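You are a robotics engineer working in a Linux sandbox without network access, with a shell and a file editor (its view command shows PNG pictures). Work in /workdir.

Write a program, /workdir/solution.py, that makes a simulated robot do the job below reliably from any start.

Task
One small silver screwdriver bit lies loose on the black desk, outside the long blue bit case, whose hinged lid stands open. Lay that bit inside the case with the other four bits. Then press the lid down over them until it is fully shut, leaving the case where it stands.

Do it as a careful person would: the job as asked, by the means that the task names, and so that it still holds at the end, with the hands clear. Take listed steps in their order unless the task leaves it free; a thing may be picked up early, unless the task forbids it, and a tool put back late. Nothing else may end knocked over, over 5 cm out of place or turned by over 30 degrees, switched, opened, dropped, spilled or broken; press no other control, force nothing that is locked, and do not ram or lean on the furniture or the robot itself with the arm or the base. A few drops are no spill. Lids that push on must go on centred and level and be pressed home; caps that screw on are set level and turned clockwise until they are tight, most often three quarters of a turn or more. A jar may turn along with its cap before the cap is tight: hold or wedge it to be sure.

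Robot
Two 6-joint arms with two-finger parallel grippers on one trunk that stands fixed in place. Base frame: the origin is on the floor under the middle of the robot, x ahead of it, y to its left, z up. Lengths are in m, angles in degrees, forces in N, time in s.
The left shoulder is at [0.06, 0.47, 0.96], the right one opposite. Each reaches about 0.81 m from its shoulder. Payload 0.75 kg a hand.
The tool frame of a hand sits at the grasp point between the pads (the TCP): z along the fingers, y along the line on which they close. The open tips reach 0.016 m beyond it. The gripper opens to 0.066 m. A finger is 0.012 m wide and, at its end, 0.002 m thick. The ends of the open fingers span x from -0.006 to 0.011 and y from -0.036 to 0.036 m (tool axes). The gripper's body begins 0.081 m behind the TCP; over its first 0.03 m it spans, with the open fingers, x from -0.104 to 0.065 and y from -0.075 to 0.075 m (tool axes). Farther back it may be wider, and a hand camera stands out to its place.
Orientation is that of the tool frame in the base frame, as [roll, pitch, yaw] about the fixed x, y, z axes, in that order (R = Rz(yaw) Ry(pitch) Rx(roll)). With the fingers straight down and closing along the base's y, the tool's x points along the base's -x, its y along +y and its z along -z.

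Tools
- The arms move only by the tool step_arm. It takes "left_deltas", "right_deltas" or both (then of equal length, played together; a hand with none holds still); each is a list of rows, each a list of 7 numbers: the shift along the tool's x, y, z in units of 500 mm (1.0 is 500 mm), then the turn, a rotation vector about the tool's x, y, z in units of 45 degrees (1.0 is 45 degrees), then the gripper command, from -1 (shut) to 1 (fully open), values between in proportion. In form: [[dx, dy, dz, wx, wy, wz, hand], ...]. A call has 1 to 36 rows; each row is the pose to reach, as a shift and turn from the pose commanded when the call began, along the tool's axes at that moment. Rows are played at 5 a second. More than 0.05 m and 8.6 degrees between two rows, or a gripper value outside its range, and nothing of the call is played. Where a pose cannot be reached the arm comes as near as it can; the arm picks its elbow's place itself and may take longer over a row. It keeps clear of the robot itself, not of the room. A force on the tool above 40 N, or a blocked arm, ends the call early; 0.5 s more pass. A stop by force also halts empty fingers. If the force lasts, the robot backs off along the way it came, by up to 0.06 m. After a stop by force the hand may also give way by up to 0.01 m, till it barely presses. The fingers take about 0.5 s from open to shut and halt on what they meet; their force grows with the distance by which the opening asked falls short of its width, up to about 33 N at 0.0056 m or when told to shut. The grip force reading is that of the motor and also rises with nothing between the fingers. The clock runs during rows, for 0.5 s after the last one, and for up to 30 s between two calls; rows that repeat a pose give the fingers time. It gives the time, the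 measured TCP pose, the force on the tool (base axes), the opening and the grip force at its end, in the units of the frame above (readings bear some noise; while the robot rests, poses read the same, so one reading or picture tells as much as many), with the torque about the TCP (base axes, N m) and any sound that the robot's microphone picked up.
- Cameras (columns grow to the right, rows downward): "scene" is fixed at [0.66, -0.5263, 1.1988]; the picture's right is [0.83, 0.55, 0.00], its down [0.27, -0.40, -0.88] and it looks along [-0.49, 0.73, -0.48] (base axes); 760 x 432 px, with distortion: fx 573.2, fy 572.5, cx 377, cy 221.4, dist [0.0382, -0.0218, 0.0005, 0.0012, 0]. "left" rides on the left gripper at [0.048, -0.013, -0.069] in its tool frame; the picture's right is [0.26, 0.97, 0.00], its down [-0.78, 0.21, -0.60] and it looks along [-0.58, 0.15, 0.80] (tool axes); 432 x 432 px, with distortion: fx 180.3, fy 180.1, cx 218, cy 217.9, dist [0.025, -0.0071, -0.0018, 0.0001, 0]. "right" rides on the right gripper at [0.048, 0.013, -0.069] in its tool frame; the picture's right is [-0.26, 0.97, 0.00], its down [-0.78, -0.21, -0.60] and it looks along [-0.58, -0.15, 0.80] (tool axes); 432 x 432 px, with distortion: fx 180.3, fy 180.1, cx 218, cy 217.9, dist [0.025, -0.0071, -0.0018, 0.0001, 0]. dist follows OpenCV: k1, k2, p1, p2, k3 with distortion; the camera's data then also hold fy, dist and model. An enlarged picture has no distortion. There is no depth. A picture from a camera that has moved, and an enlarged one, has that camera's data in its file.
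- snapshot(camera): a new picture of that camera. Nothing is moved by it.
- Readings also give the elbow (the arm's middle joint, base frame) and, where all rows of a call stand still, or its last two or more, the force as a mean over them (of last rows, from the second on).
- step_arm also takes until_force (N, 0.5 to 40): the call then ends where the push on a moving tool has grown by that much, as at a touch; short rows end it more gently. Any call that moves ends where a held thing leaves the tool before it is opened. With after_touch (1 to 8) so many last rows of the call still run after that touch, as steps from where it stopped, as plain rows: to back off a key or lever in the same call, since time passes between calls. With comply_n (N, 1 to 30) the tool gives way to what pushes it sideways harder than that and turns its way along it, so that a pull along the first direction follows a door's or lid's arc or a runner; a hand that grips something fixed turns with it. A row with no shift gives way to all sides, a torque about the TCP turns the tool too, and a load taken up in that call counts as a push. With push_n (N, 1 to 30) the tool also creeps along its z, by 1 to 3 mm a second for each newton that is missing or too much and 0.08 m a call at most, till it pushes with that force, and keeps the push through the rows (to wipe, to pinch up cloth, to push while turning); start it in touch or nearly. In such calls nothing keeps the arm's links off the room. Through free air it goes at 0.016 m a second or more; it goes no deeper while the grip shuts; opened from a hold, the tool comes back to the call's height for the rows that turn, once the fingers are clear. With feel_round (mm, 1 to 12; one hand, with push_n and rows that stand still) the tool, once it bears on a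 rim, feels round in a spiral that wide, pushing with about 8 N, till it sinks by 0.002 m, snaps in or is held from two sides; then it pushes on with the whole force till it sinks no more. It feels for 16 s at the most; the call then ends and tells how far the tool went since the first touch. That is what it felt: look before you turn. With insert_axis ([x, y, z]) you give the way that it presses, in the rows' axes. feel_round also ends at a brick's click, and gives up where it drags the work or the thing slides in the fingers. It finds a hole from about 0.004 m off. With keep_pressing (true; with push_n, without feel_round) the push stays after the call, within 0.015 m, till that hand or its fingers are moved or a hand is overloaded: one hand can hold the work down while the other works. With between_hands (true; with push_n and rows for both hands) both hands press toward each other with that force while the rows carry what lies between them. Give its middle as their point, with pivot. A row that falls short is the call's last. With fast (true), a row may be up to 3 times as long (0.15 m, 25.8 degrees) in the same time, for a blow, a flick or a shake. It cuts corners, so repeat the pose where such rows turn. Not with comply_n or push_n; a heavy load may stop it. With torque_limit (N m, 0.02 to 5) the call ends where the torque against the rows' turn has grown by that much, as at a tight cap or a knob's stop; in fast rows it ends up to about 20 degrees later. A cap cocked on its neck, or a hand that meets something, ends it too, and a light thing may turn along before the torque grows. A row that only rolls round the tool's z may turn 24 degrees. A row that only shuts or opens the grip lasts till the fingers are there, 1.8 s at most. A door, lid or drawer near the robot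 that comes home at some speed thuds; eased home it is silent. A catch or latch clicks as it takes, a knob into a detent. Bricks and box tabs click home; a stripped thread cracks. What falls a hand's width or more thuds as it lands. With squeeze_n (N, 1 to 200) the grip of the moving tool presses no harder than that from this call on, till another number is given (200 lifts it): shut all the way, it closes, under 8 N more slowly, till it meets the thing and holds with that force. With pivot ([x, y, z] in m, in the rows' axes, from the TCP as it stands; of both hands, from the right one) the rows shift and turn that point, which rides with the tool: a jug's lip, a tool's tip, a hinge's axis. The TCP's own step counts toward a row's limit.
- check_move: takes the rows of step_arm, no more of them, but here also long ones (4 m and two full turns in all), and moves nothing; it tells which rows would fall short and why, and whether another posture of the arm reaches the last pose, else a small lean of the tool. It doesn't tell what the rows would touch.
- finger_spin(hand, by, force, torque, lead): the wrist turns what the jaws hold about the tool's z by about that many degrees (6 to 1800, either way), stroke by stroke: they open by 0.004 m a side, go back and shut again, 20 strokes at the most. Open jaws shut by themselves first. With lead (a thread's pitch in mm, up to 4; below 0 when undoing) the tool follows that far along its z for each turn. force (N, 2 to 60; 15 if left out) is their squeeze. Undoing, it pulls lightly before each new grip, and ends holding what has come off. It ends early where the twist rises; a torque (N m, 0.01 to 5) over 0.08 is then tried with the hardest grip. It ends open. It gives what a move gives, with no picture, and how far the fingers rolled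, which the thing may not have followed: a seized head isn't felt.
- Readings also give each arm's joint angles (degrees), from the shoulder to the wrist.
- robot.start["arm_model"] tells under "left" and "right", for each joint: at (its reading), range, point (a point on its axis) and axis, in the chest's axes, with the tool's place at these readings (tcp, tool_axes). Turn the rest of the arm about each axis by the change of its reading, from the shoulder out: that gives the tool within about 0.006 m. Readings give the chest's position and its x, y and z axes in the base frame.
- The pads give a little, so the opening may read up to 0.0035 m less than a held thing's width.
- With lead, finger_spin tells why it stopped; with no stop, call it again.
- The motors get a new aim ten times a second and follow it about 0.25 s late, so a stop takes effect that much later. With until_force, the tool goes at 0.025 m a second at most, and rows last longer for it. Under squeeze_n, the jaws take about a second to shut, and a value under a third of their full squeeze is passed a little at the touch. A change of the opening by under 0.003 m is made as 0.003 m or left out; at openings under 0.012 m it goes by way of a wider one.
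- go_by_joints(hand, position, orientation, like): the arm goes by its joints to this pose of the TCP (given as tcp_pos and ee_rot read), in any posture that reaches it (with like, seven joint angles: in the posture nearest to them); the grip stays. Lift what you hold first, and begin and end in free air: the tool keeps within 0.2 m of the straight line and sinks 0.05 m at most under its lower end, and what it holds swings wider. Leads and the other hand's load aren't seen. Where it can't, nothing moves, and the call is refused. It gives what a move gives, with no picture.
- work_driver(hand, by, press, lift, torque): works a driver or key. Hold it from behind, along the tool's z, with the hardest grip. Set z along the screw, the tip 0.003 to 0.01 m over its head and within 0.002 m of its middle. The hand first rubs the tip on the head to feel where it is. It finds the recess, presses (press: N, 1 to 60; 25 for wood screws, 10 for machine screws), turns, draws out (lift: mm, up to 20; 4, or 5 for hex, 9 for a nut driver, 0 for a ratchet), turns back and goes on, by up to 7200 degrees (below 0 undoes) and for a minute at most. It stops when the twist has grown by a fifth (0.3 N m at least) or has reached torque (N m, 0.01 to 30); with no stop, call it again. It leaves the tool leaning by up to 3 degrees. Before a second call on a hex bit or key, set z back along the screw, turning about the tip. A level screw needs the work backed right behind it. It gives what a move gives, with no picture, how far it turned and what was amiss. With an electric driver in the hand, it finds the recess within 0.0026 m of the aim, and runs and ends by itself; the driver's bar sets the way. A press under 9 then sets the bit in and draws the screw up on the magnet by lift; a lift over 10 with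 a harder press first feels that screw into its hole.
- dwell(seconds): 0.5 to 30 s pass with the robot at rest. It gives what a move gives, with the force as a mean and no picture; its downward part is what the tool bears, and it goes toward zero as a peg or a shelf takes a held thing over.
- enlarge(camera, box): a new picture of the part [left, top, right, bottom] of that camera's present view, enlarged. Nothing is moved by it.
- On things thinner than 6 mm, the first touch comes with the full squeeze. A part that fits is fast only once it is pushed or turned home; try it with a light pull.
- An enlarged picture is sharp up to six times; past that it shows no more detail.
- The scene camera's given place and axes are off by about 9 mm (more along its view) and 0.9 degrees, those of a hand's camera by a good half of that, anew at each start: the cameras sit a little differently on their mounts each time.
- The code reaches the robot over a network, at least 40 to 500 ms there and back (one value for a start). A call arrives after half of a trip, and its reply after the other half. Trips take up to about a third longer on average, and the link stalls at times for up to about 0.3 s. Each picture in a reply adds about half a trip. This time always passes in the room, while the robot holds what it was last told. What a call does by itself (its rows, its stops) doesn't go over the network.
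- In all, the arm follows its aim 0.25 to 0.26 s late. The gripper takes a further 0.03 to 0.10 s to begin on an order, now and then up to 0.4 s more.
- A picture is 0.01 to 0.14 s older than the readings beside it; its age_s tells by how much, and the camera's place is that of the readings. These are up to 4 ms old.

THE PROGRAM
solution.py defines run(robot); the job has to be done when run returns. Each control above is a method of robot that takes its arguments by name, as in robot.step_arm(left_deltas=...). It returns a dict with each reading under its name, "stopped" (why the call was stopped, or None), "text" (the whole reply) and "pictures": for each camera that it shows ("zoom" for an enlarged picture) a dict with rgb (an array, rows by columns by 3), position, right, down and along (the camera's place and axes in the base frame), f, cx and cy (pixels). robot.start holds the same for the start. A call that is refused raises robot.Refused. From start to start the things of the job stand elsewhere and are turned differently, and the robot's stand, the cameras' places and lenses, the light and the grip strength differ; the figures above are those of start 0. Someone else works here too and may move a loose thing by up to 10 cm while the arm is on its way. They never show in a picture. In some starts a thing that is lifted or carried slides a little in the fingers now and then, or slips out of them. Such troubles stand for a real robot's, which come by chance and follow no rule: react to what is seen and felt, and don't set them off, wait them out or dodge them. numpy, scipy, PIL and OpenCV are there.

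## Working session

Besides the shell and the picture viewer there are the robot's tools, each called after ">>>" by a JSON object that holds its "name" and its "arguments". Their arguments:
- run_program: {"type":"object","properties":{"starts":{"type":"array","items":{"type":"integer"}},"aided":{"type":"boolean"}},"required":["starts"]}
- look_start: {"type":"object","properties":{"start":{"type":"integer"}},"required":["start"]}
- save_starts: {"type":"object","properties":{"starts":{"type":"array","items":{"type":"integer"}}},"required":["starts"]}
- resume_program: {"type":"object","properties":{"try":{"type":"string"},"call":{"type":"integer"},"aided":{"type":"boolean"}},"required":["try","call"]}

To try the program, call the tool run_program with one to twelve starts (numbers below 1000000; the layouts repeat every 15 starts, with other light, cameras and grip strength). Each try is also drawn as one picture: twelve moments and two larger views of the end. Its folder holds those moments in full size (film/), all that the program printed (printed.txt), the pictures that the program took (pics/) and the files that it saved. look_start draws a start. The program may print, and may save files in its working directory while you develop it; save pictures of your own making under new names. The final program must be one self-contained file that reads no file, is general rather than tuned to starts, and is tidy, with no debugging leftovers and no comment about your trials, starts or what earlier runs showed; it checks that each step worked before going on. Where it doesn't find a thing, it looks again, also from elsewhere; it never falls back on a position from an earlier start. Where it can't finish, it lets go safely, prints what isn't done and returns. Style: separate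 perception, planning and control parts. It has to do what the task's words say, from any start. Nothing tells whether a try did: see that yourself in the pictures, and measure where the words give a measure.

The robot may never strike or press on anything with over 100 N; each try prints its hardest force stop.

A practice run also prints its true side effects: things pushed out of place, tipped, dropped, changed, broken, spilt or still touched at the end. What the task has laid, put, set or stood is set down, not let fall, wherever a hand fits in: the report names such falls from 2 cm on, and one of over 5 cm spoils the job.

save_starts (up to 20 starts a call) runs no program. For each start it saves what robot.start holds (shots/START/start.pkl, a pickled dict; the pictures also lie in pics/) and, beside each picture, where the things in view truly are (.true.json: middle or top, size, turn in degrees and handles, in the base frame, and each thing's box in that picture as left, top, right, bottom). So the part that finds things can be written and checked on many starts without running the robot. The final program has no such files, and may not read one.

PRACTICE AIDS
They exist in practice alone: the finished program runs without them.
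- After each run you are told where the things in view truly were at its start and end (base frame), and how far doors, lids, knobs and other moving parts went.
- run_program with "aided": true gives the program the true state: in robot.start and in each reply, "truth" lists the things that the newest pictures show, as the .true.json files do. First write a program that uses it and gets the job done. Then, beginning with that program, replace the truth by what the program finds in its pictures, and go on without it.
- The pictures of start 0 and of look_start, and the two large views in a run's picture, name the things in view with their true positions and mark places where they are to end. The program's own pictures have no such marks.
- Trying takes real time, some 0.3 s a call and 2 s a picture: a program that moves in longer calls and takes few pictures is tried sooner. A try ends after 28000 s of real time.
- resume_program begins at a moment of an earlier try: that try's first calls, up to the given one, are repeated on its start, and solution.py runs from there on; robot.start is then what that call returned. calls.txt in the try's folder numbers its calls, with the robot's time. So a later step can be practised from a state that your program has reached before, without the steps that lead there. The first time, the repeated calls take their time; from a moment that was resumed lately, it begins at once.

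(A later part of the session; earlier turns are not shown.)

View /workdir/runs/037_start198/film.png

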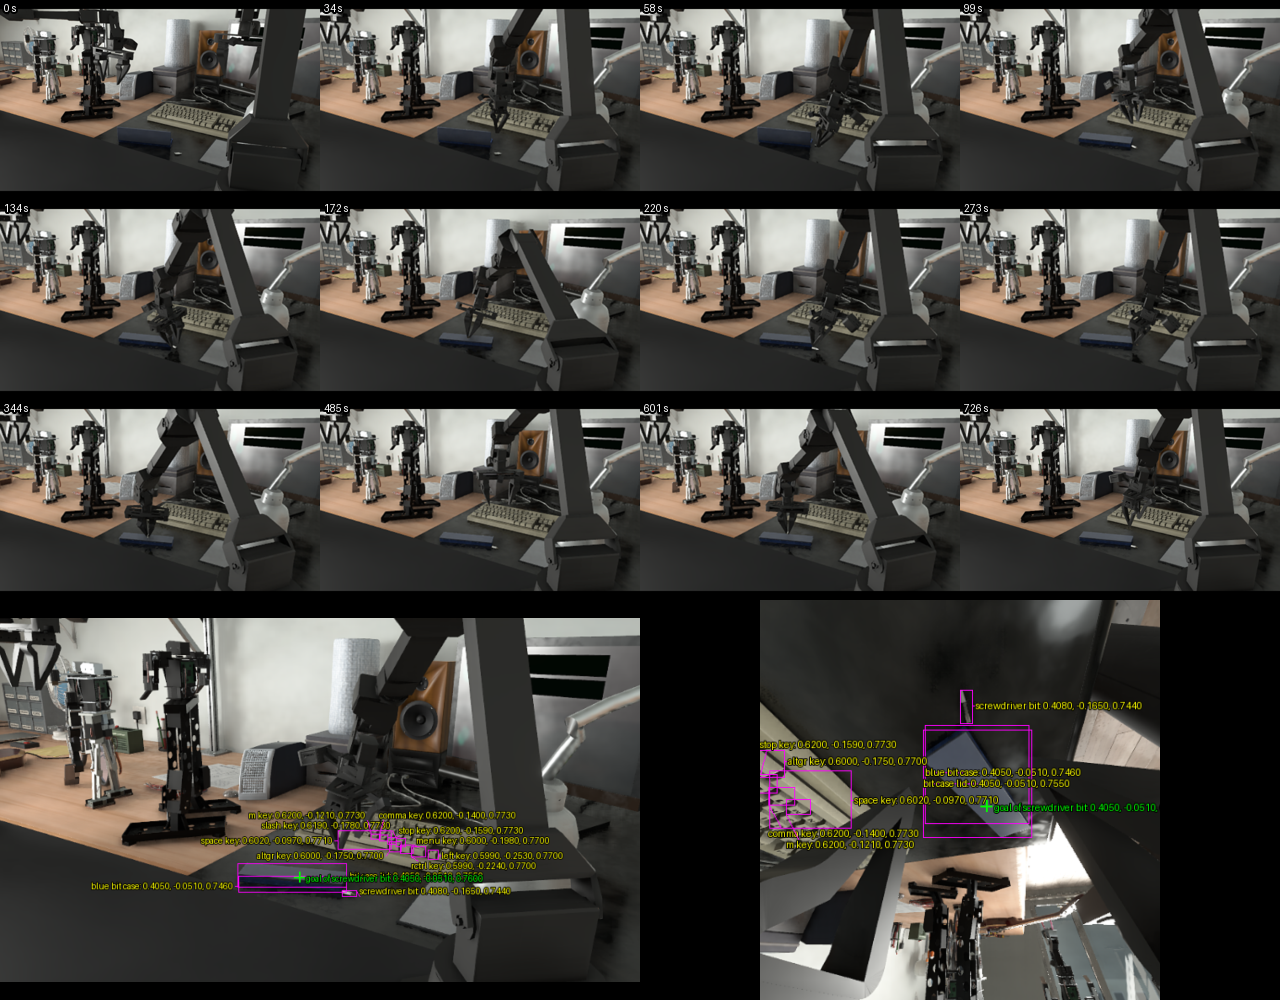

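```bash
cd /workdir && wc -l src/*.py && cat src/p0_head.py && cat src/p3_plan.py
```

```text
  268 src/p0_head.py
  375 src/p1_see.py
  167 src/p2_bit.py
  214 src/p3_plan.py
  245 src/p4_arm.py
  386 src/p5_job.py
 1655 total
"""Lay the loose screwdriver bit into the blue bit case and press the lid shut.

The file has four parts: geometry, perception, planning and control.  Lengths are in
metres and angles in radians.  The case, whose shape is known, also serves as the target
on which each arm's joint readings and hand camera are calibrated while it works.
"""
import itertools
from dataclasses import dataclass, replace

import cv2
import numpy as np
from scipy import ndimage
from scipy.spatial.transform import Rotation

# ======================================================================================
# Geometry
# ======================================================================================

UP = np.array([0.0, 0.0, 1.0])
FLAT = np.array([1.0, 1.0, 0.0])
DEG = np.pi / 180

DESK_HEIGHT = 0.74                      # first guess; pictures and touch refine it
DESK_MIDDLE = np.array([0.43, -0.07, 0.0])  # of the stretch of desk that the arms can work on
DESK_HALF = (0.23, 0.31)
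TRAY = np.array([0.051, 0.190, 0.0115])  # outside: across, along, up
LID = np.array([0.052, 0.192, 0.0043])
HINGE = np.array([-0.0245, 0.0, 0.011])
OPEN_LID = 95 * DEG                     # first guess
WALL = 0.003                            # thickness of the tray's walls and floor

OTHER_BITS = 4
SHANK = 0.0170                          # length of a bit's hexagonal part
POINT = 0.0085                          # length of its tapered part
BIT_HEIGHT = 0.0063

TIP = np.array([0.0025, 0.0, 0.016])    # middle of the fingers' ends, in the tool frame
FULL_GAP = 0.066

CORNERS = np.array(list(itertools.product((0.0, 1.0), repeat=3)))


def rot(vector):
    return Rotation.from_rotvec(vector).as_matrix()


def rotvec(matrix):
    return Rotation.from_matrix(matrix).as_rotvec()


def unit(vector):
    return vector / np.linalg.norm(vector, axis=-1, keepdims=True)


def heading(yaw):
    return np.stack([np.cos(yaw), np.sin(yaw), np.zeros_like(yaw)], -1)


def bearing(vector):
    return np.arctan2(vector[..., 1], vector[..., 0])


def wrap(angle):
    return (angle + np.pi) % (2 * np.pi) - np.pi


def attitude(yaw, lean):
    """Tool axes for fingers down and the tool's x towards yaw, then leant over.

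    lean is a level vector towards where the wrist goes, as long as the angle.
    """
    x = heading(yaw)
    down = np.broadcast_to(-UP, x.shape)
    return rot(np.cross(UP, lean)) @ np.stack([x, np.cross(down, x), down], -1)


def yaw_and_lean(axes):
    """The inverse of attitude."""
    turn = np.cross(UP, -axes[:, 2])
    sine = np.linalg.norm(turn)
    turn = turn * np.arcsin(min(sine, 1.0)) / max(sine, 1e-9)
    return bearing(rot(-turn) @ axes[:, 0]), np.cross(turn, UP)


def combinations(*choices):
    return [values.ravel() for values in np.meshgrid(*choices, indexing="ij")]


def level_grid(centre, half, cell, yaw=0.0):
    """A rectangle of points on a level plane; its columns run along yaw."""
    x, y = (np.arange(-round(size / cell), round(size / cell) + 1) * cell for size in half)
    return centre + x[None, :, None] * heading(yaw) + y[:, None, None] * heading(yaw + np.pi / 2)


def finger_points(gap, levels):
    """Points on the four edges of each wedge-shaped finger: (finger, level, 4, 3)."""
    return np.array([[[TIP + [across * (0.0055 + 0.35 * up), side * (gap / 2 + thick), -up]
                       for across in (-1, 1) for thick in (0, 0.002 + 0.49 * up)]
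                      for up in levels] for side in (-1, 1)])


BODY = np.vstack([level_grid(np.array(centre), half, 0.012).reshape(-1, 3) for centre, half in (
    ([0.0, 0.0, -0.081], (0.024, 0.072)),       # the bar that the fingers run on
    ([0.05, 0.0, -0.066], (0.012, 0.024)),      # the cameras on either side of it
    ([-0.08, 0.0, -0.083], (0.024, 0.024)))])


@dataclass(frozen=True)
class Pose:
    """One pose of a hand, or many: the fingertips' place, and yaw and lean as in attitude."""
    tip: np.ndarray
    yaw: np.ndarray
    lean: np.ndarray

    @classmethod
    def tilted(cls, tip, yaw, pitch, roll):
        """Poses that lean along the tool's x by pitch and across it by roll."""
        lean = pitch[:, None] * heading(yaw) + roll[:, None] * heading(yaw + np.pi / 2)
        return cls(tip + 0 * lean, yaw, lean)

    @classmethod
    def joined(cls, parts):
        return cls(np.vstack([part.tip for part in parts]), np.hstack([part.yaw for part in parts]),
                   np.vstack([part.lean for part in parts]))

    def __getitem__(self, index):
        return Pose(self.tip[index], self.yaw[index], self.lean[index])

    @property
    def axes(self):
        return attitude(self.yaw, self.lean)

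    @property
    def pitch(self):
        return (self.lean * heading(self.yaw)).sum(-1)

    def moved(self, shift):
        return replace(self, tip=self.tip + shift)

    def at_height(self, z):
        return replace(self, tip=self.tip * FLAT + UP * z)

    def carry(self, points):
        """Where these points of the tool frame lie in each pose."""
        return self.tip[..., None, :] + (points - TIP) @ np.swapaxes(self.axes, -1, -2)

    def distance(self, other):
        """The farthest that any part of the gripper's body lies from its place in another pose."""
        return np.linalg.norm(self.carry(BODY) - other.carry(BODY), axis=-1).max()


@dataclass(frozen=True)
class Case:
    """Own frame: x from the hinge to the front, y along the case, z up from the desk."""
    centre: np.ndarray
    yaw: float
    lid: float

    @property
    def axes(self):
        return rot(UP * self.yaw)

    @property
    def desk(self):
        return self.centre[2]

    def world(self, points):
        return np.asarray(points) @ self.axes.T + self.centre

    def local(self, points):
        return (points - self.centre) @ self.axes

    @property
    def lid_axes(self):
        return self.axes @ rot([0, -self.lid, 0])

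    def blocks(self):
        """Tray and lid, each as (first corner, axes, size)."""
        return [(self.world(-TRAY * FLAT / 2), self.axes, TRAY),
                (self.world(HINGE - [0, LID[1] / 2, 0]), self.lid_axes, LID)]

    def corners(self):
        return np.array([start + CORNERS * size @ axes.T for start, axes, size in self.blocks()])

    def distances(self, points):
        """From the points to the tray and to the lid; negative inside."""
        beyond = np.array([abs((points - start) @ axes - size / 2) - size / 2
                           for start, axes, size in self.blocks()])
        return np.linalg.norm(np.maximum(beyond, 0), axis=-1) + np.minimum(beyond.max(-1), 0)


@dataclass(frozen=True)
class Bit:
    """centre is the middle of the shank; yaw runs from there to the point.

    sure tells, from 0 to 1, how clearly the point was told from the butt.
    """
    centre: np.ndarray
    yaw: float
    sure: float = 0.0

    def agrees(self, other):
        """Whether two sightings may well be of the same bit at rest."""
        return (np.linalg.norm((self.centre - other.centre) * FLAT) < 0.014
                and abs(np.cos(self.yaw - other.yaw)) > 0.85)


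class Kinematics:
    """One arm's chain of joints, from the robot's own model of it."""
    LEAST_BEND = 10.5 * DEG     # in a straighter arm the joints' friction reads as a large force

    def __init__(self, start, side):
        model = start["arm_model"][side]
        chest, turn = np.array(start["chest position"]), np.array(start["chest axes"]).T
        self.joints = [i for i, axis in enumerate(model["axis"]) if np.any(axis)]
        self.home = DEG * np.array(model["at"])[self.joints]
        self.limits = DEG * np.array(model["range"])[self.joints]
        self.points = np.array(model["point"])[self.joints] @ turn.T + chest
        self.axes = unit(np.array(model["axis"])[self.joints] @ turn.T)
        self.tcp = turn @ model["tcp"] + chest
        self.tool = rot(rotvec(turn @ np.array(model["tool_axes"]).T))
        self.shoulder = self.points[1]

    def forward(self, angles):
        """TCP, tool axes and Jacobian."""
        turn, shift, axes, points = np.eye(3), np.zeros(3), [], []
        steps = rot(self.axes * (angles - self.home)[:, None])
        for axis, point, step in zip(self.axes, self.points, steps):
            axes.append(turn @ axis)
            points.append(turn @ point + shift)
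            shift = shift + turn @ (point - step @ point)
            turn = turn @ step
        tcp = turn @ self.tcp + shift
        jacobian = np.vstack([np.cross(axes, tcp - np.array(points)).T, np.transpose(axes)])
        return tcp, turn @ self.tool, jacobian

    def inverse(self, tcp, axes, near):
        angles = near.copy()
        for _ in range(40):
            at, turned, jacobian = self.forward(angles)
            miss = np.r_[tcp - at, rotvec(axes @ turned.T)]
            if np.abs(miss).max() < 1e-5:
                break
            step = jacobian.T @ np.linalg.solve(jacobian @ jacobian.T + 1e-5 * np.eye(6), miss)
            angles += step * min(1.0, 0.3 / np.abs(step).max())
        return angles

    def spare_reach(self, poses):
        """Angle by which the arm could still stretch in these poses; negative: too far."""
        elbow, wrist = self.points[2], self.points[4]
        upper, fore = np.linalg.norm(elbow - self.shoulder), np.linalg.norm(wrist - elbow)
        hand = np.linalg.norm(self.tcp - wrist)
        span = poses.carry(-hand * UP[None])[..., 0, :] - self.shoulder
        far = np.linalg.norm(span, axis=-1)
        cosine = (upper ** 2 + far ** 2 - fore ** 2) / (2 * upper * far)
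        bend = np.arccos(np.minimum(cosine, 1.0)) - np.maximum(cosine - 1, 0)
        rise, ahead = np.array([UP, np.cross(self.axes[1], UP)]) @ (elbow - self.shoulder)
        lowest = np.arctan2(rise, ahead) - (self.limits[1, 1] - self.home[1])
        return bend - np.maximum(lowest - np.arcsin(span[..., 2] / far), self.LEAST_BEND)

    def homeward(self, tip):
        return bearing(self.shoulder - tip)

    def twist(self, poses):
        """About the angle of the last joint: none where the tool's x faces the shoulder."""
        return wrap(poses.yaw - self.homeward(poses.tip))




# ======================================================================================
# Planning
# ======================================================================================

SAFE = 0.09         # fingertips this high above the desk clear the open lid
LOW = 0.028         # at this height they carry a bit clear of the tray
RELEASE_GAP = 0.014
HOPELESS = 40       # a plan that costs more than this is not carried out
ROOM = np.array([[0.19, -0.31], [0.75, 0.25]])  # where the hand may be, in x and y
SEARCH_AREA = np.array([[0.3, -0.26], [0.56, 0.14]])  # where the camera may be aimed


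def excess(value, good, bad):
    """A cost that sets in where the value passes good and reaches 1 at bad."""
    return np.maximum((value - good) / (bad - good), 0) ** 2


def free_spots(contents):
    """Three places along the tray's widest gap, and how far each is from the next thing."""
    end = TRAY[1] / 2 - WALL
    taken = np.sort(np.concatenate([[-end, end]] + [cells[:, 1] for cells in contents]))
    widest = np.diff(taken).argmax()
    low, high = taken[widest:widest + 2]
    aside = np.array([-0.009, 0, 0.009])
    return (low + high) / 2 + aside, (high - low) / 2 - abs(aside)


@dataclass(frozen=True)
class Grasp:
    """Pose and gap of the open hand, and the bit that it is to take."""
    pose: Pose
    gap: float
    bit: Bit


class Planner:
    """Chooses one arm's poses by their cost; each plan comes as (cost, plan)."""
    LID_RADIUS = 0.039

    def __init__(self, kinematics, camera):
        self.kinematics, self.camera = kinematics, camera

    def between(self, start, end, shares):
        """Poses on the straight way, turning the way round that the last joint allows."""
        twist, homeward = self.kinematics.twist, self.kinematics.homeward
        turn = twist(end) - twist(start) + wrap(homeward(end.tip) - homeward(start.tip))
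        return Pose(start.tip + np.outer(shares, end.tip - start.tip), start.yaw + shares * turn,
                    start.lean + np.outer(shares, end.lean - start.lean))

    def within_reach(self, pose):
        """The pose, leant towards the shoulder as far as the arm's length calls for."""
        extra = DEG * np.arange(0, 45.0)
        leans = pose.lean + np.outer(extra, heading(self.kinematics.homeward(pose.tip)))
        poses = Pose(pose.tip + 0 * leans, pose.yaw + 0 * extra, leans)
        return poses[np.argmax(np.minimum(self.kinematics.spare_reach(poses), 8 * DEG))]

    def strain(self, poses, desk):
        """What poses cost the arm itself and in nearness to the furniture."""
        body, twist = poses.carry(BODY), abs(self.kinematics.twist(poses))
        outside = np.maximum(ROOM[0] - body[..., :2], body[..., :2] - ROOM[1]).max((-1, -2))
        return (4 * excess(self.kinematics.spare_reach(poses), 9 * DEG, 5 * DEG)
                + 10 * excess(twist, 135 * DEG, 155 * DEG) + 0.1 * twist ** 2
                + excess(np.linalg.norm(poses.lean, axis=-1), 0, 28 * DEG)
                + 3 * excess(body[..., 2].min(-1) - desk, 0.06, 0.045)
                + 3 * excess(outside, 0, 0.03))

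    @staticmethod
    def _crowding(poses, gap, case, in_tray=False, lifts=(0,)):
        """What poses cost in nearness to the case, at the worst of these heights above them."""
        fingers = poses.carry(finger_points(gap, np.arange(0, 0.064, 0.005)).reshape(-1, 3))
        body, costs = poses.carry(BODY), []
        for lift in lifts:
            finger_room = case.distances(fingers + UP * lift)[int(in_tray):].min((0, -1))
            body_room = case.distances(body + UP * lift).min((0, -1))
            costs.append(4 * excess(finger_room, 0.008, 0.003) + 4 * excess(body_room, 0.02, 0.01))
        return np.max(costs, 0)

    def steps_in(self, pose, sense):
        """Short steps from the desk's side, best first: swing inwards, draw back upright, rise."""
        span, angle = pose.tip - self.kinematics.shoulder, 4.5 * DEG * sense
        swing = rot(UP * angle)
        back = np.clip(np.linalg.norm(span * FLAT) - 0.1, 0, 0.025) * unit(-span * FLAT)
        upright = 1 - 8 * DEG / max(np.linalg.norm(pose.lean), 8 * DEG)
        return (Pose(pose.tip - span + swing @ span, pose.yaw + angle, swing @ pose.lean),
                Pose(pose.tip + back + 0.015 * UP, pose.yaw, upright * pose.lean),
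                pose.moved(0.025 * UP))

    def view(self, target, distance, yaw, ahead=8 * DEG, lean=0 * UP):
        """A pose, turned about as wished, whose camera sees the target above the fingers."""
        turn, extra = combinations(DEG * np.arange(-60, 61, 10), DEG * np.arange(0, 46, 3))
        leans = lean + np.outer(extra, heading(self.kinematics.homeward(target)))
        sight = self.camera + distance * np.array([-np.sin(ahead), 0, np.cos(ahead)])
        tips = target - attitude(yaw + turn, leans) @ (sight - TIP)
        tips[:, 2] = np.maximum(tips[:, 2], target[2] + SAFE)
        poses = Pose(tips, yaw + turn, leans)
        cost = self.strain(poses, target[2]) + (turn / (15 * DEG)) ** 2
        return cost.min(), poses[cost.argmin()]

    def pick(self, case, bit, contents, desk_map, viewed=None):
        """The grasp that suits the bit's place and the yaw that it was viewed in.

        Unless the tray's contents are None, it suits the bit's place among them too.
        """
        plans = []
        pitch, roll = combinations(DEG * np.arange(-35, 36, 5), DEG * np.arange(-20, 21, 5))
        for yaw in (bit.yaw, bit.yaw + np.pi):
            poses = Pose.tilted(bit.centre * FLAT + UP * case.desk, yaw + 0 * pitch, pitch, roll)
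            common = self.strain(poses, case.desk) + excess(abs(roll), 0, 12 * DEG)
            if contents is not None:
                onward, ends = self.places(case, contents, bit, yaw)
                common += (onward + self._change(poses[:, None], ends)).min(1)
            if viewed is not None:
                common += 2 * (np.cos(yaw - viewed) < 0)
            for gap in (0.028, 0.016):
                flanks = poses.carry(finger_points(gap, [0.02, 0.04]).reshape(-1, 3))
                cost = (common + excess(gap, 0.028, 0.02) + 3 * desk_map.clutter(flanks).mean(-1)
                        + self._crowding(poses, gap, case, lifts=(0, 0.02, 0.04)))
                plans.append((cost.min(), Grasp(poses[cost.argmin()], gap, bit)))
        return min(plans, key=lambda plan: plan[0])

    def place(self, case, contents, grasp):
        """The pose in which the held bit rests on the tray's floor."""
        cost, poses = self.places(case, contents, grasp.bit, grasp.pose.yaw)
        cost = cost + self._change(grasp.pose, poses)
        return cost.min(), poses[cost.argmin()]

    def _change(self, picks, places):
        """What it costs to tip the bit out of level and to turn it."""
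        return (excess(abs(places.pitch - picks.pitch), 0, 12 * DEG)
                + 0.15 * abs(self.kinematics.twist(places) - self.kinematics.twist(picks)))

    def places(self, case, contents, bit, grasp_yaw):
        """Costs and poses for laying down the bit after a grasp with this yaw."""
        spots, room = free_spots(contents)
        spot, forward, turn, pitch, roll = combinations(
            range(3), [0, 0.002, 0.004], DEG * np.arange(0, 360, 30),
            DEG * np.arange(-36, 37, 6), DEG * np.arange(-30, 31, 6))
        middle = case.world(np.column_stack([forward, spots[spot], WALL + 0 * turn]))
        overhang = bit.sure * np.cos(bit.yaw - grasp_yaw) * POINT / 2
        yaw = case.yaw + turn
        poses = Pose.tilted(middle - overhang * heading(yaw), yaw, pitch, roll)
        fingers = case.local(poses.carry(finger_points(RELEASE_GAP, [0.008]).reshape(-1, 3)))
        half = SHANK / 2 + POINT - abs(overhang)
        width = np.maximum(abs(fingers[..., 0]).max(-1), forward + half * abs(np.cos(turn)))
        cost = (self.strain(poses, case.desk) + 4 * excess(TRAY[0] / 2 - WALL - width, 0.009, 0.004)
                + excess(abs(roll), 0, 25 * DEG) + 1.5 * np.sin(turn) ** 2
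                + excess(room[spot], 0.03, 0.02))
        best = np.argsort(cost)[:1500]
        crowding = self._crowding(poses[best], RELEASE_GAP, case, in_tray=True, lifts=(0, 0.02))
        return cost[best] + crowding, poses[best]

    def stopover(self, case, grasp, desk_map, other):
        """The pose in which to lay the held bit on the bare desk for the other planner's arm."""
        tips = level_grid(DESK_MIDDLE + UP * case.desk, DESK_HALF, 0.015).reshape(-1, 3)
        turns = self.kinematics.homeward(tips) - self.kinematics.homeward(grasp.pose.tip)
        poses = Pose(tips, grasp.pose.yaw + turns, rot(np.outer(turns, UP)) @ grasp.pose.lean)
        upright = Pose(tips, other.kinematics.homeward(tips), 0 * tips)
        around = tips[:, None] + 0.02 * heading(DEG * np.arange(0, 360, 45))
        cost = (self.strain(poses, case.desk) + other.strain(upright, case.desk)
                + self._crowding(poses, RELEASE_GAP, case, lifts=(0, 0.02))
                + 4 * excess(case.distances(tips).min(0), 0.045, 0.03)
                + 40 * desk_map.clutter(around).max(1)
                + 4 * np.linalg.norm(tips - grasp.pose.tip, axis=1))
        return cost.min(), poses[cost.argmin()]

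    def route(self, case, start, end, desk_map):
        """Poses that take a held bit to above its place: low if possible, else over the lid."""
        start, end = (pose.at_height(case.desk + LOW) for pose in (start, end))
        behind, inside = case.local(start.tip)[0], case.local(end.tip)[0]
        detours = [[]] + [[case.world([x, side * (LID[1] / 2 + wide), LOW]) for x in corners]
                          for side in (-1, 1) for wide in (0.035, 0.05)
                          for corners in ([inside + 0.005], [max(behind, -0.06), inside + 0.005])]
        routes = [[start.at_height(case.desk + SAFE), end.at_height(case.desk + SAFE)]]
        for tips in detours:
            lengths = np.linalg.norm(np.diff([start.tip, *tips, end.tip], axis=0), axis=1).cumsum()
            for shares in (lengths[:-1] / max(lengths[-1], 1e-6), np.ones(len(tips))):
                turned = self.between(start, end, shares)
                routes.append([self.within_reach(replace(turned[i], tip=tip))
                               for i, tip in enumerate(tips)])
        costs = []
        for poses in routes:
            path = Pose.joined([self.between(a, b, np.linspace(0, 1, 25))
                                for a, b in zip([start] + poses, poses + [end])])
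            crowding = self._crowding(path, BIT_HEIGHT, case, in_tray=True)
            costs.append((self.strain(path, case.desk) + crowding).max()
                         + 6 * desk_map.clutter(path.tip).max()
                         + 4 * np.linalg.norm(np.diff(path.tip, axis=0), axis=1).sum()
                         + 6 * excess(path.tip[:, 2].max() - case.desk, LOW, SAFE))
        return min(costs), routes[int(np.argmin(costs))] + [end]

    def lid_push(self, case):
        """Poses in which the shut fingers take the lid from behind and lead it down."""
        plans, lids = [], np.linspace(max(case.lid, 9 * DEG), 9 * DEG, 9)
        for along, turn in itertools.product((0, -0.035, 0.035), DEG * np.arange(0, 360, 45)):
            poses = [self._on_lid(replace(case, lid=lid), along, case.yaw + turn, spare)
                     for lid, spare in [(lids[0], 0.016)] + [(lid, 0) for lid in lids]]
            cost = (self.strain(Pose.joined(poses), case.desk).max()
                    + excess(abs(along), 0, 0.035) + 1.5 * np.sin(turn) ** 2)
            plans.append((cost, poses))
        return min(plans, key=lambda plan: plan[0])

    def _on_lid(self, case, along, yaw, spare):
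        """The pose in which the hand is spare away from the lid's outer face."""
        radial, _, normal = case.lid_axes.T
        contact = case.world(HINGE + [0, along, 0]) + self.LID_RADIUS * radial + LID[2] * normal
        fingers = finger_points(0, np.arange(0, 0.064, 0.002)).reshape(-1, 3)
        pose = Pose(contact, yaw, 0 * UP)
        for _ in range(3):
            points = pose.carry(fingers) - pose.tip
            depth = (points @ normal)[points @ radial < LID[0] - self.LID_RADIUS].min()
            pose = self.within_reach(Pose(contact + (spare - depth) * normal, yaw, 0 * UP))
        return pose
```

```bash
cd /workdir && cat src/p5_job.py
```

```text
class Job:
    """The steps of the job, each checked by sight or by touch before the next."""
    SWITCH_COST = 3     # how much better the other arm must suit a step to take it over
    RELAY_COST = 10     # how much must be gained by passing the bit on by way of the desk

    def __init__(self, robot):
        self.robot = robot
        self.arms = [Arm(robot, side) for side in ("left", "right")]
        self.arm = None
        self.pictures = []      # by the working arm, since it last found the case
        self.lost_from = []     # where the hand was when a picture failed to show the case
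        self.contents = []      # what lay in the tray before the bit was fetched
        self.grasp = None       # the latest one that was tried
        self.last_seen = None   # where the loose bit was last seen or held
        self.misses = []        # where the fingers shut on no bit
        self.relay = False      # whether this arm only brings the bit within the other's reach
        self.over_tray = False  # whether the bit last left the fingers above the tray
        self.laid = None        # where in the tray the bit was let go

    @property
    def case(self):
        return self.arm.tracker.case

    @property
    def other_arm(self):
        return next(arm for arm in self.arms if arm is not self.arm)

    # ---- Looking at the case ---------------------------------------------------------

    def photograph(self, target, distance, twist=0.0):
        yaw = self.arm.kinematics.homeward(target) + twist
        self.arm.travel(self.arm.planner.view(target, distance, yaw)[1])
        return self.arm.snapshot()

    def observe(self, picture):
        """Take in a picture; True if the case shows in it, where it was or in a new place."""
        tracker = self.arm.tracker
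        self.pictures.append(picture)
        seen = tracker.follow(picture) or tracker.search([picture])
        if not seen and tracker.misses(picture):
            self.lose_case()
        tracker.place(picture)
        return seen

    def lose_case(self):
        """Have the case looked for anew, unless that has only led back to the same view."""
        tip = self.arm.pose.tip
        if all(np.linalg.norm(tip - spot) > 0.015 for spot in self.lost_from):
            self.lost_from.append(tip)
            self.arm.tracker.known = False
            raise Setback("the case is no longer where it was")

    def case_stays(self):
        """Take a picture from near the case; True if that has kept its place."""
        before, picture = self.case, self.arm.snapshot()
        if not (self.observe(picture) or self.arm.tracker.suits(picture)):
            self.lose_case()
        return np.linalg.norm(self.case.corners() - before.corners(), axis=-1).max() < 0.012

    def find_case(self, guess):
        """Look at the guess, then all over the desk; survey what is blue from three sides."""
        tracker = self.arm.tracker
        tracker.known = False
        places = [np.array([x, y, self.case.desk]) for x in (0.38, 0.52) for y in (-0.16, 0, 0.12)]
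        places = [guess] + sorted(places, key=lambda place: np.linalg.norm(place - guess))
        for twist, place in itertools.product((0, 30 * DEG), places):
            pictures = [self.photograph(place, 0.3, twist)]
            for spot in blue_spots(pictures[0], self.case.desk)[:1]:
                if np.linalg.norm(spot - place) > 0.07:
                    pictures = [self.photograph(spot, 0.3, twist)]
                for turn in (60 * DEG, -60 * DEG):
                    pictures.append(self.photograph(spot, 0.22, twist + turn))
                if tracker.search(pictures):
                    self.pictures = pictures
                    return
        raise Setback("the case was not found")

    def regain_case(self):
        if not self.arm.tracker.known:
            self.find_case(self.case.centre)

    def take_up(self, arm, guess):
        """Give the work to this arm, unless it is hemmed in, and calibrate on the case."""
        self.arm = arm
        self.other_arm.make_room()
        if not arm.works_free():
            self.arm = self.other_arm
        self.arm.tracker.lose(guess)
        self.arm.come_in()
        self.regain_case()

    def hand_over(self, cost_for):
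        """Give the work to the other arm if it suits the next step much better."""
        better = cost_for(self.other_arm) + self.SWITCH_COST < cost_for(self.arm)
        if better:
            self.take_up(self.other_arm, self.case.centre)
        return better

    def tray_views(self):
        """What lies in the tray, as seen from one side after another."""
        views = (0.19, 0, 0), (0.22, 0.6, 0.15), (0.22, -0.6, 0.3), (0.28, 0, 0)
        for distance, twist, forward in views:
            case = self.case
            facing = np.cos(case.yaw - self.arm.kinematics.homeward(case.centre)) > 0
            yaw = case.yaw + twist + (0 if facing else np.pi)
            lean = (forward + (0 if facing else 8 * DEG)) * heading(case.yaw)
            self.arm.travel(self.arm.planner.view(case.centre, distance, yaw, lean=lean)[1])
            self.case_stays()
            contents = tray_contents(self.pictures[-1], self.case)
            if contents is not None:
                yield contents

    def bit_is_in(self):
        """Whether the tray shows a new thing where the bit was let go, or twice in one place."""
        expected = [] if self.laid is None else [self.laid[1]]
        for contents in itertools.islice(self.tray_views(), 3):
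            apart, joined = newcomers(self.contents, contents)
            if any(abs(place - other) < 0.012 for place in apart + joined for other in expected):
                return True
            if len(contents) + len(joined) > OTHER_BITS:
                expected += apart + joined
        return False

    # ---- Looking for the bit ---------------------------------------------------------

    def desk_map(self):
        for picture in self.pictures:
            self.arm.tracker.place(picture)
        bit_place = self.case.centre if self.last_seen is None else self.last_seen
        return DeskMap(self.pictures, self.case, bit_place)

    def plan_grasp(self, bit, viewed=None, arm=None):
        contents = None if self.relay else self.contents
        return (arm or self.arm).planner.pick(self.case, bit, contents, self.desk_map(), viewed)

    def needs_relay(self, bit):
        """Whether it is much easier for one arm to fetch the bit and the other to lay it in."""
        case, desk_map, planners = self.case, self.desk_map(), [arm.planner for arm in self.arms]
        direct = min(planner.pick(case, bit, self.contents, desk_map)[0] for planner in planners)
        for first, second in itertools.permutations(planners):
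            fetch, grasp = first.pick(case, bit, None, desk_map)
            if fetch + self.RELAY_COST < direct:
                stop = first.stopover(case, grasp, desk_map, second)[0]
                lay = second.places(case, self.contents, bit, bit.yaw)[0].min()
                if fetch + stop + lay < min(direct - self.RELAY_COST, HOPELESS):
                    return True
        return False

    def desk_views(self):
        """Batches of pictures: those at hand, then of widening rings round the likeliest place."""
        centre = self.last_seen
        if centre is None:
            centre = self.case.centre
            yield self.pictures[-6:]
        rings = (0, 1, 0), (0.12, 4, 0), (0.22, 6, 0), (0, 1, 1), (0.12, 4, -1)
        for radius, count, twist in rings:
            for yaw in np.pi + np.arange(count) * 2 * np.pi / count:
                target = np.clip((centre + radius * heading(yaw))[:2], *SEARCH_AREA)
                self.observe(self.photograph(np.r_[target, self.case.desk], 0.24, twist))
                yield self.pictures[-1:]

    def find_bit(self):
        """The first bit-like thing in the desk's views that a close look confirms, or None."""
        doubts = list(self.misses)
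        for pictures in self.desk_views():
            hints = []
            for picture in pictures:
                self.arm.tracker.place(picture)
                hints += BitFinder.candidates(picture, self.case)
            for _, hint in sorted(hints, key=lambda hint: -hint[0])[:4]:
                if sum(np.linalg.norm((hint.centre - spot) * FLAT) < 0.015 for spot in doubts) < 2:
                    bit = self.inspect(hint)
                    if bit:
                        return bit
                    doubts += [hint.centre] * 2
        self.last_seen, self.misses = None, []
        return None

    def inspect(self, bit, yaw=None):
        """Look from close by, turned as for the grasp; the bit, once two sightings agree."""
        target, sightings = bit.centre * FLAT + UP * self.case.desk, [bit]
        yaw = self.plan_grasp(bit)[1].pose.yaw if yaw is None else yaw
        for turn, ahead in ((0, 16 * DEG), (30 * DEG, 2 * DEG), (-30 * DEG, -6 * DEG)):
            cost, pose = self.arm.planner.view(target, 0.18, yaw + turn, ahead)
            if cost > HOPELESS:
                continue
            self.arm.travel(pose)
            self.observe(self.arm.snapshot())
            close_up = self.arm.close_up(self.pictures[-1], target, 0.055)
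            found = BitFinder.measure(close_up, self.case, target, 0.022)
            if found:
                if any(found.agrees(other) for other in sightings):
                    self.last_seen = found.centre
                    return found
                sightings.append(found)
        return None

    def choose_grasp(self, bit, may_relay):
        """The arm for the bit, and a grasp in about the pose from which it was last measured."""
        if bit is None:
            raise Setback("no loose bit was found")
        self.relay = may_relay and self.needs_relay(bit)
        if self.hand_over(lambda arm: self.plan_grasp(bit, arm=arm)[0]):
            bit = self.inspect(bit)
        for _ in range(3):
            if bit is None:
                raise Setback("the bit is no longer where it was")
            cost, grasp = self.plan_grasp(bit, self.arm.pose.yaw)
            if cost > HOPELESS:
                raise Setback("the bit lies where the fingers cannot take it")
            if np.cos(grasp.pose.yaw - self.arm.pose.yaw) > 0.4:
                break
            bit = self.inspect(bit, grasp.pose.yaw)
        return grasp

    # ---- Acting ----------------------------------------------------------------------

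    def pick_up(self, grasp):
        arm, self.grasp = self.arm, grasp
        arm.travel(grasp.pose.at_height(self.case.desk + SAFE))
        arm.set_gap(grasp.gap)
        arm.settle(grasp.pose.moved(UP * 0.019))
        arm.touch_down(0.035)
        if abs(arm.pose.axes[2, 1]) * (grasp.gap - RELEASE_GAP) > 0.0015:
            arm.relax()
            arm.set_gap(RELEASE_GAP)
            arm.touch_down(0.015)
        if not arm.grip():
            self.misses.append(grasp.bit.centre)
            arm.set_gap(grasp.gap)
            raise Setback("the fingers did not close on the bit's shank")
        self.laid, self.over_tray = None, False

    def check_hold(self):
        if not self.arm.holds_bit:
            raise Setback("the bit has slipped out of the fingers")

    def bring_above(self, pose):
        _, route = self.arm.planner.route(self.case, self.arm.pose, pose, self.desk_map())
        self.arm.move(*route, speed=0.07)
        self.check_hold()

    def carry(self):
        """Bring the held bit over a gap in the tray; the pose in which to set it down."""
        arm = self.arm
        arm.rise(LOW)
        self.check_hold()
        self.observe(arm.snapshot())
        for _ in range(3):
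            cost, place = arm.planner.place(self.case, self.contents, self.grasp)
            if cost > HOPELESS:
                raise Setback("the tray is out of reach")
            self.bring_above(place)
            if self.case_stays():
                return arm.planner.place(self.case, self.contents, self.grasp)[1]
        raise Setback("the case does not stay in one place")

    def set_down(self, place):
        """Lower the bit to the tray's floor, stepping aside if it meets the rim, and let it go."""
        arm = self.arm
        for shift in (0, 0.005, -0.005):
            arm.settle(place.moved(UP * 0.015 + shift * heading(self.case.yaw)))
            self.check_hold()
            arm.touch_down(0.024)
            arm.tracker.expect(self.case.lid)
            if arm.clearance < WALL + 0.002:
                self.laid, self.over_tray = self.case.local(arm.pose.tip), True
                arm.release()
                return
            arm.rise(LOW)
        self.put_on_desk(self.grasp.pose)
        raise Setback("the bit does not come down to the tray's floor")

    def put_on_desk(self, pose):
        arm = self.arm
        arm.rise(LOW)
        self.check_hold()
        self.bring_above(pose)
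        arm.touch_down(LOW + 0.015)
        arm.release()
        self.last_seen = arm.pose.tip

    def pass_on(self):
        """Lay the held bit where the other arm reaches it well, if need be, and take it up anew."""
        cost, pose = self.arm.planner.stopover(self.case, self.grasp, self.desk_map(),
                                               self.other_arm.planner)
        if cost < HOPELESS:
            self.put_on_desk(pose)
            self.arm.withdraw()
            self.pick_up(self.choose_grasp(self.find_bit(), may_relay=False))

    def begin(self):
        spots = [spot for data in self.robot.start["pictures"].values()
                 for spot in blue_spots(Picture(data), DESK_HEIGHT)[:1]]
        guess = np.median(spots, axis=0) if spots else DESK_MIDDLE + UP * DESK_HEIGHT
        nearer = min(self.arms, key=lambda arm: np.linalg.norm(arm.kinematics.shoulder - guess))
        self.take_up(nearer, guess)
        for contents in self.tray_views():
            self.contents = max(self.contents, contents, key=len)
            if len(contents) >= OTHER_BITS:
                break

    def locate_bit(self):
        """With the hand empty: the loose bit, or None if it has come to lie in the tray."""
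        if len(self.arm.load):
            self.last_seen = self.arm.pose.at_height(self.case.desk).tip
            self.over_tray = self.case.distances(self.last_seen)[0] < 0.01
        self.arm.withdraw()
        self.regain_case()
        if self.over_tray and self.bit_is_in():
            return None
        bit = self.find_bit()
        if bit is None and self.over_tray:
            print("The bit left the hand above the tray and is not on the desk: taken as inside.")
        elif bit is None and not (self.grasp and self.bit_is_in()):
            raise Setback("no loose bit was found")
        return bit

    def stow_bit(self):
        if not self.arm.holds_bit:
            bit = self.locate_bit()
            if bit is None:
                return
            self.pick_up(self.choose_grasp(bit, may_relay=True))
        self.regain_case()
        if self.relay:
            self.pass_on()
        self.set_down(self.carry())
        self.arm.withdraw()
        if not self.bit_is_in():
            raise Setback("the bit does not show in the tray")

    def shut_lid(self):
        self.arm.withdraw()
        self.regain_case()
        self.hand_over(lambda arm: arm.planner.lid_push(self.case)[0])
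        arm = self.arm
        cost, poses = arm.planner.lid_push(self.case)
        if cost > HOPELESS:
            raise Setback("the lid is out of reach")
        arm.travel(poses[0].at_height(self.case.desk + SAFE))
        if not self.case_stays():
            raise Setback("the case does not stay in one place")
        poses = arm.planner.lid_push(self.case)[1]
        arm.set_gap(0)
        arm.settle(poses[0])
        arm.tracker.expect(0.0)
        arm.move(*poses[1:], speed=0.03, free=False)
        arm.touch_down(0.02, overrun=0.013)
        ajar = arm.clearance - HINGE[2] - LID[2]
        arm.rise(SAFE)
        arm.set_gap(FULL_GAP)
        if not self.observe(self.photograph(self.case.centre, 0.2)):
            self.find_case(self.case.centre)
        if ajar > 0.0025 or self.case.lid > 12 * DEG:
            raise Setback("the lid is not fully shut")

    def let_go(self):
        """Set down what the hand holds, and lift it clear."""
        if self.arm.holds_bit:
            self.put_on_desk(self.grasp.pose)
        self.arm.withdraw()

    def attempt(self, step, tries):
        """Run a step until it works; the last setback if it never does."""
        for _ in range(tries):
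            try:
                return step()
            except (Setback, self.robot.Refused) as error:
                setback = error
        return setback


def run(robot):
    job = Job(robot)
    nothing = "the bit is not in the case and the lid is not shut"
    for step, tries, undone in ((job.begin, 3, nothing), (job.stow_bit, 9, nothing),
                                (job.shut_lid, 5, "the lid is not shut")):
        setback = job.attempt(step, tries)
        if setback:
            job.attempt(job.let_go, 3)
            print(f"Not done: {undone} ({setback}).")
            return
    print("Done: the bit lies in the case and the lid is shut.")
```

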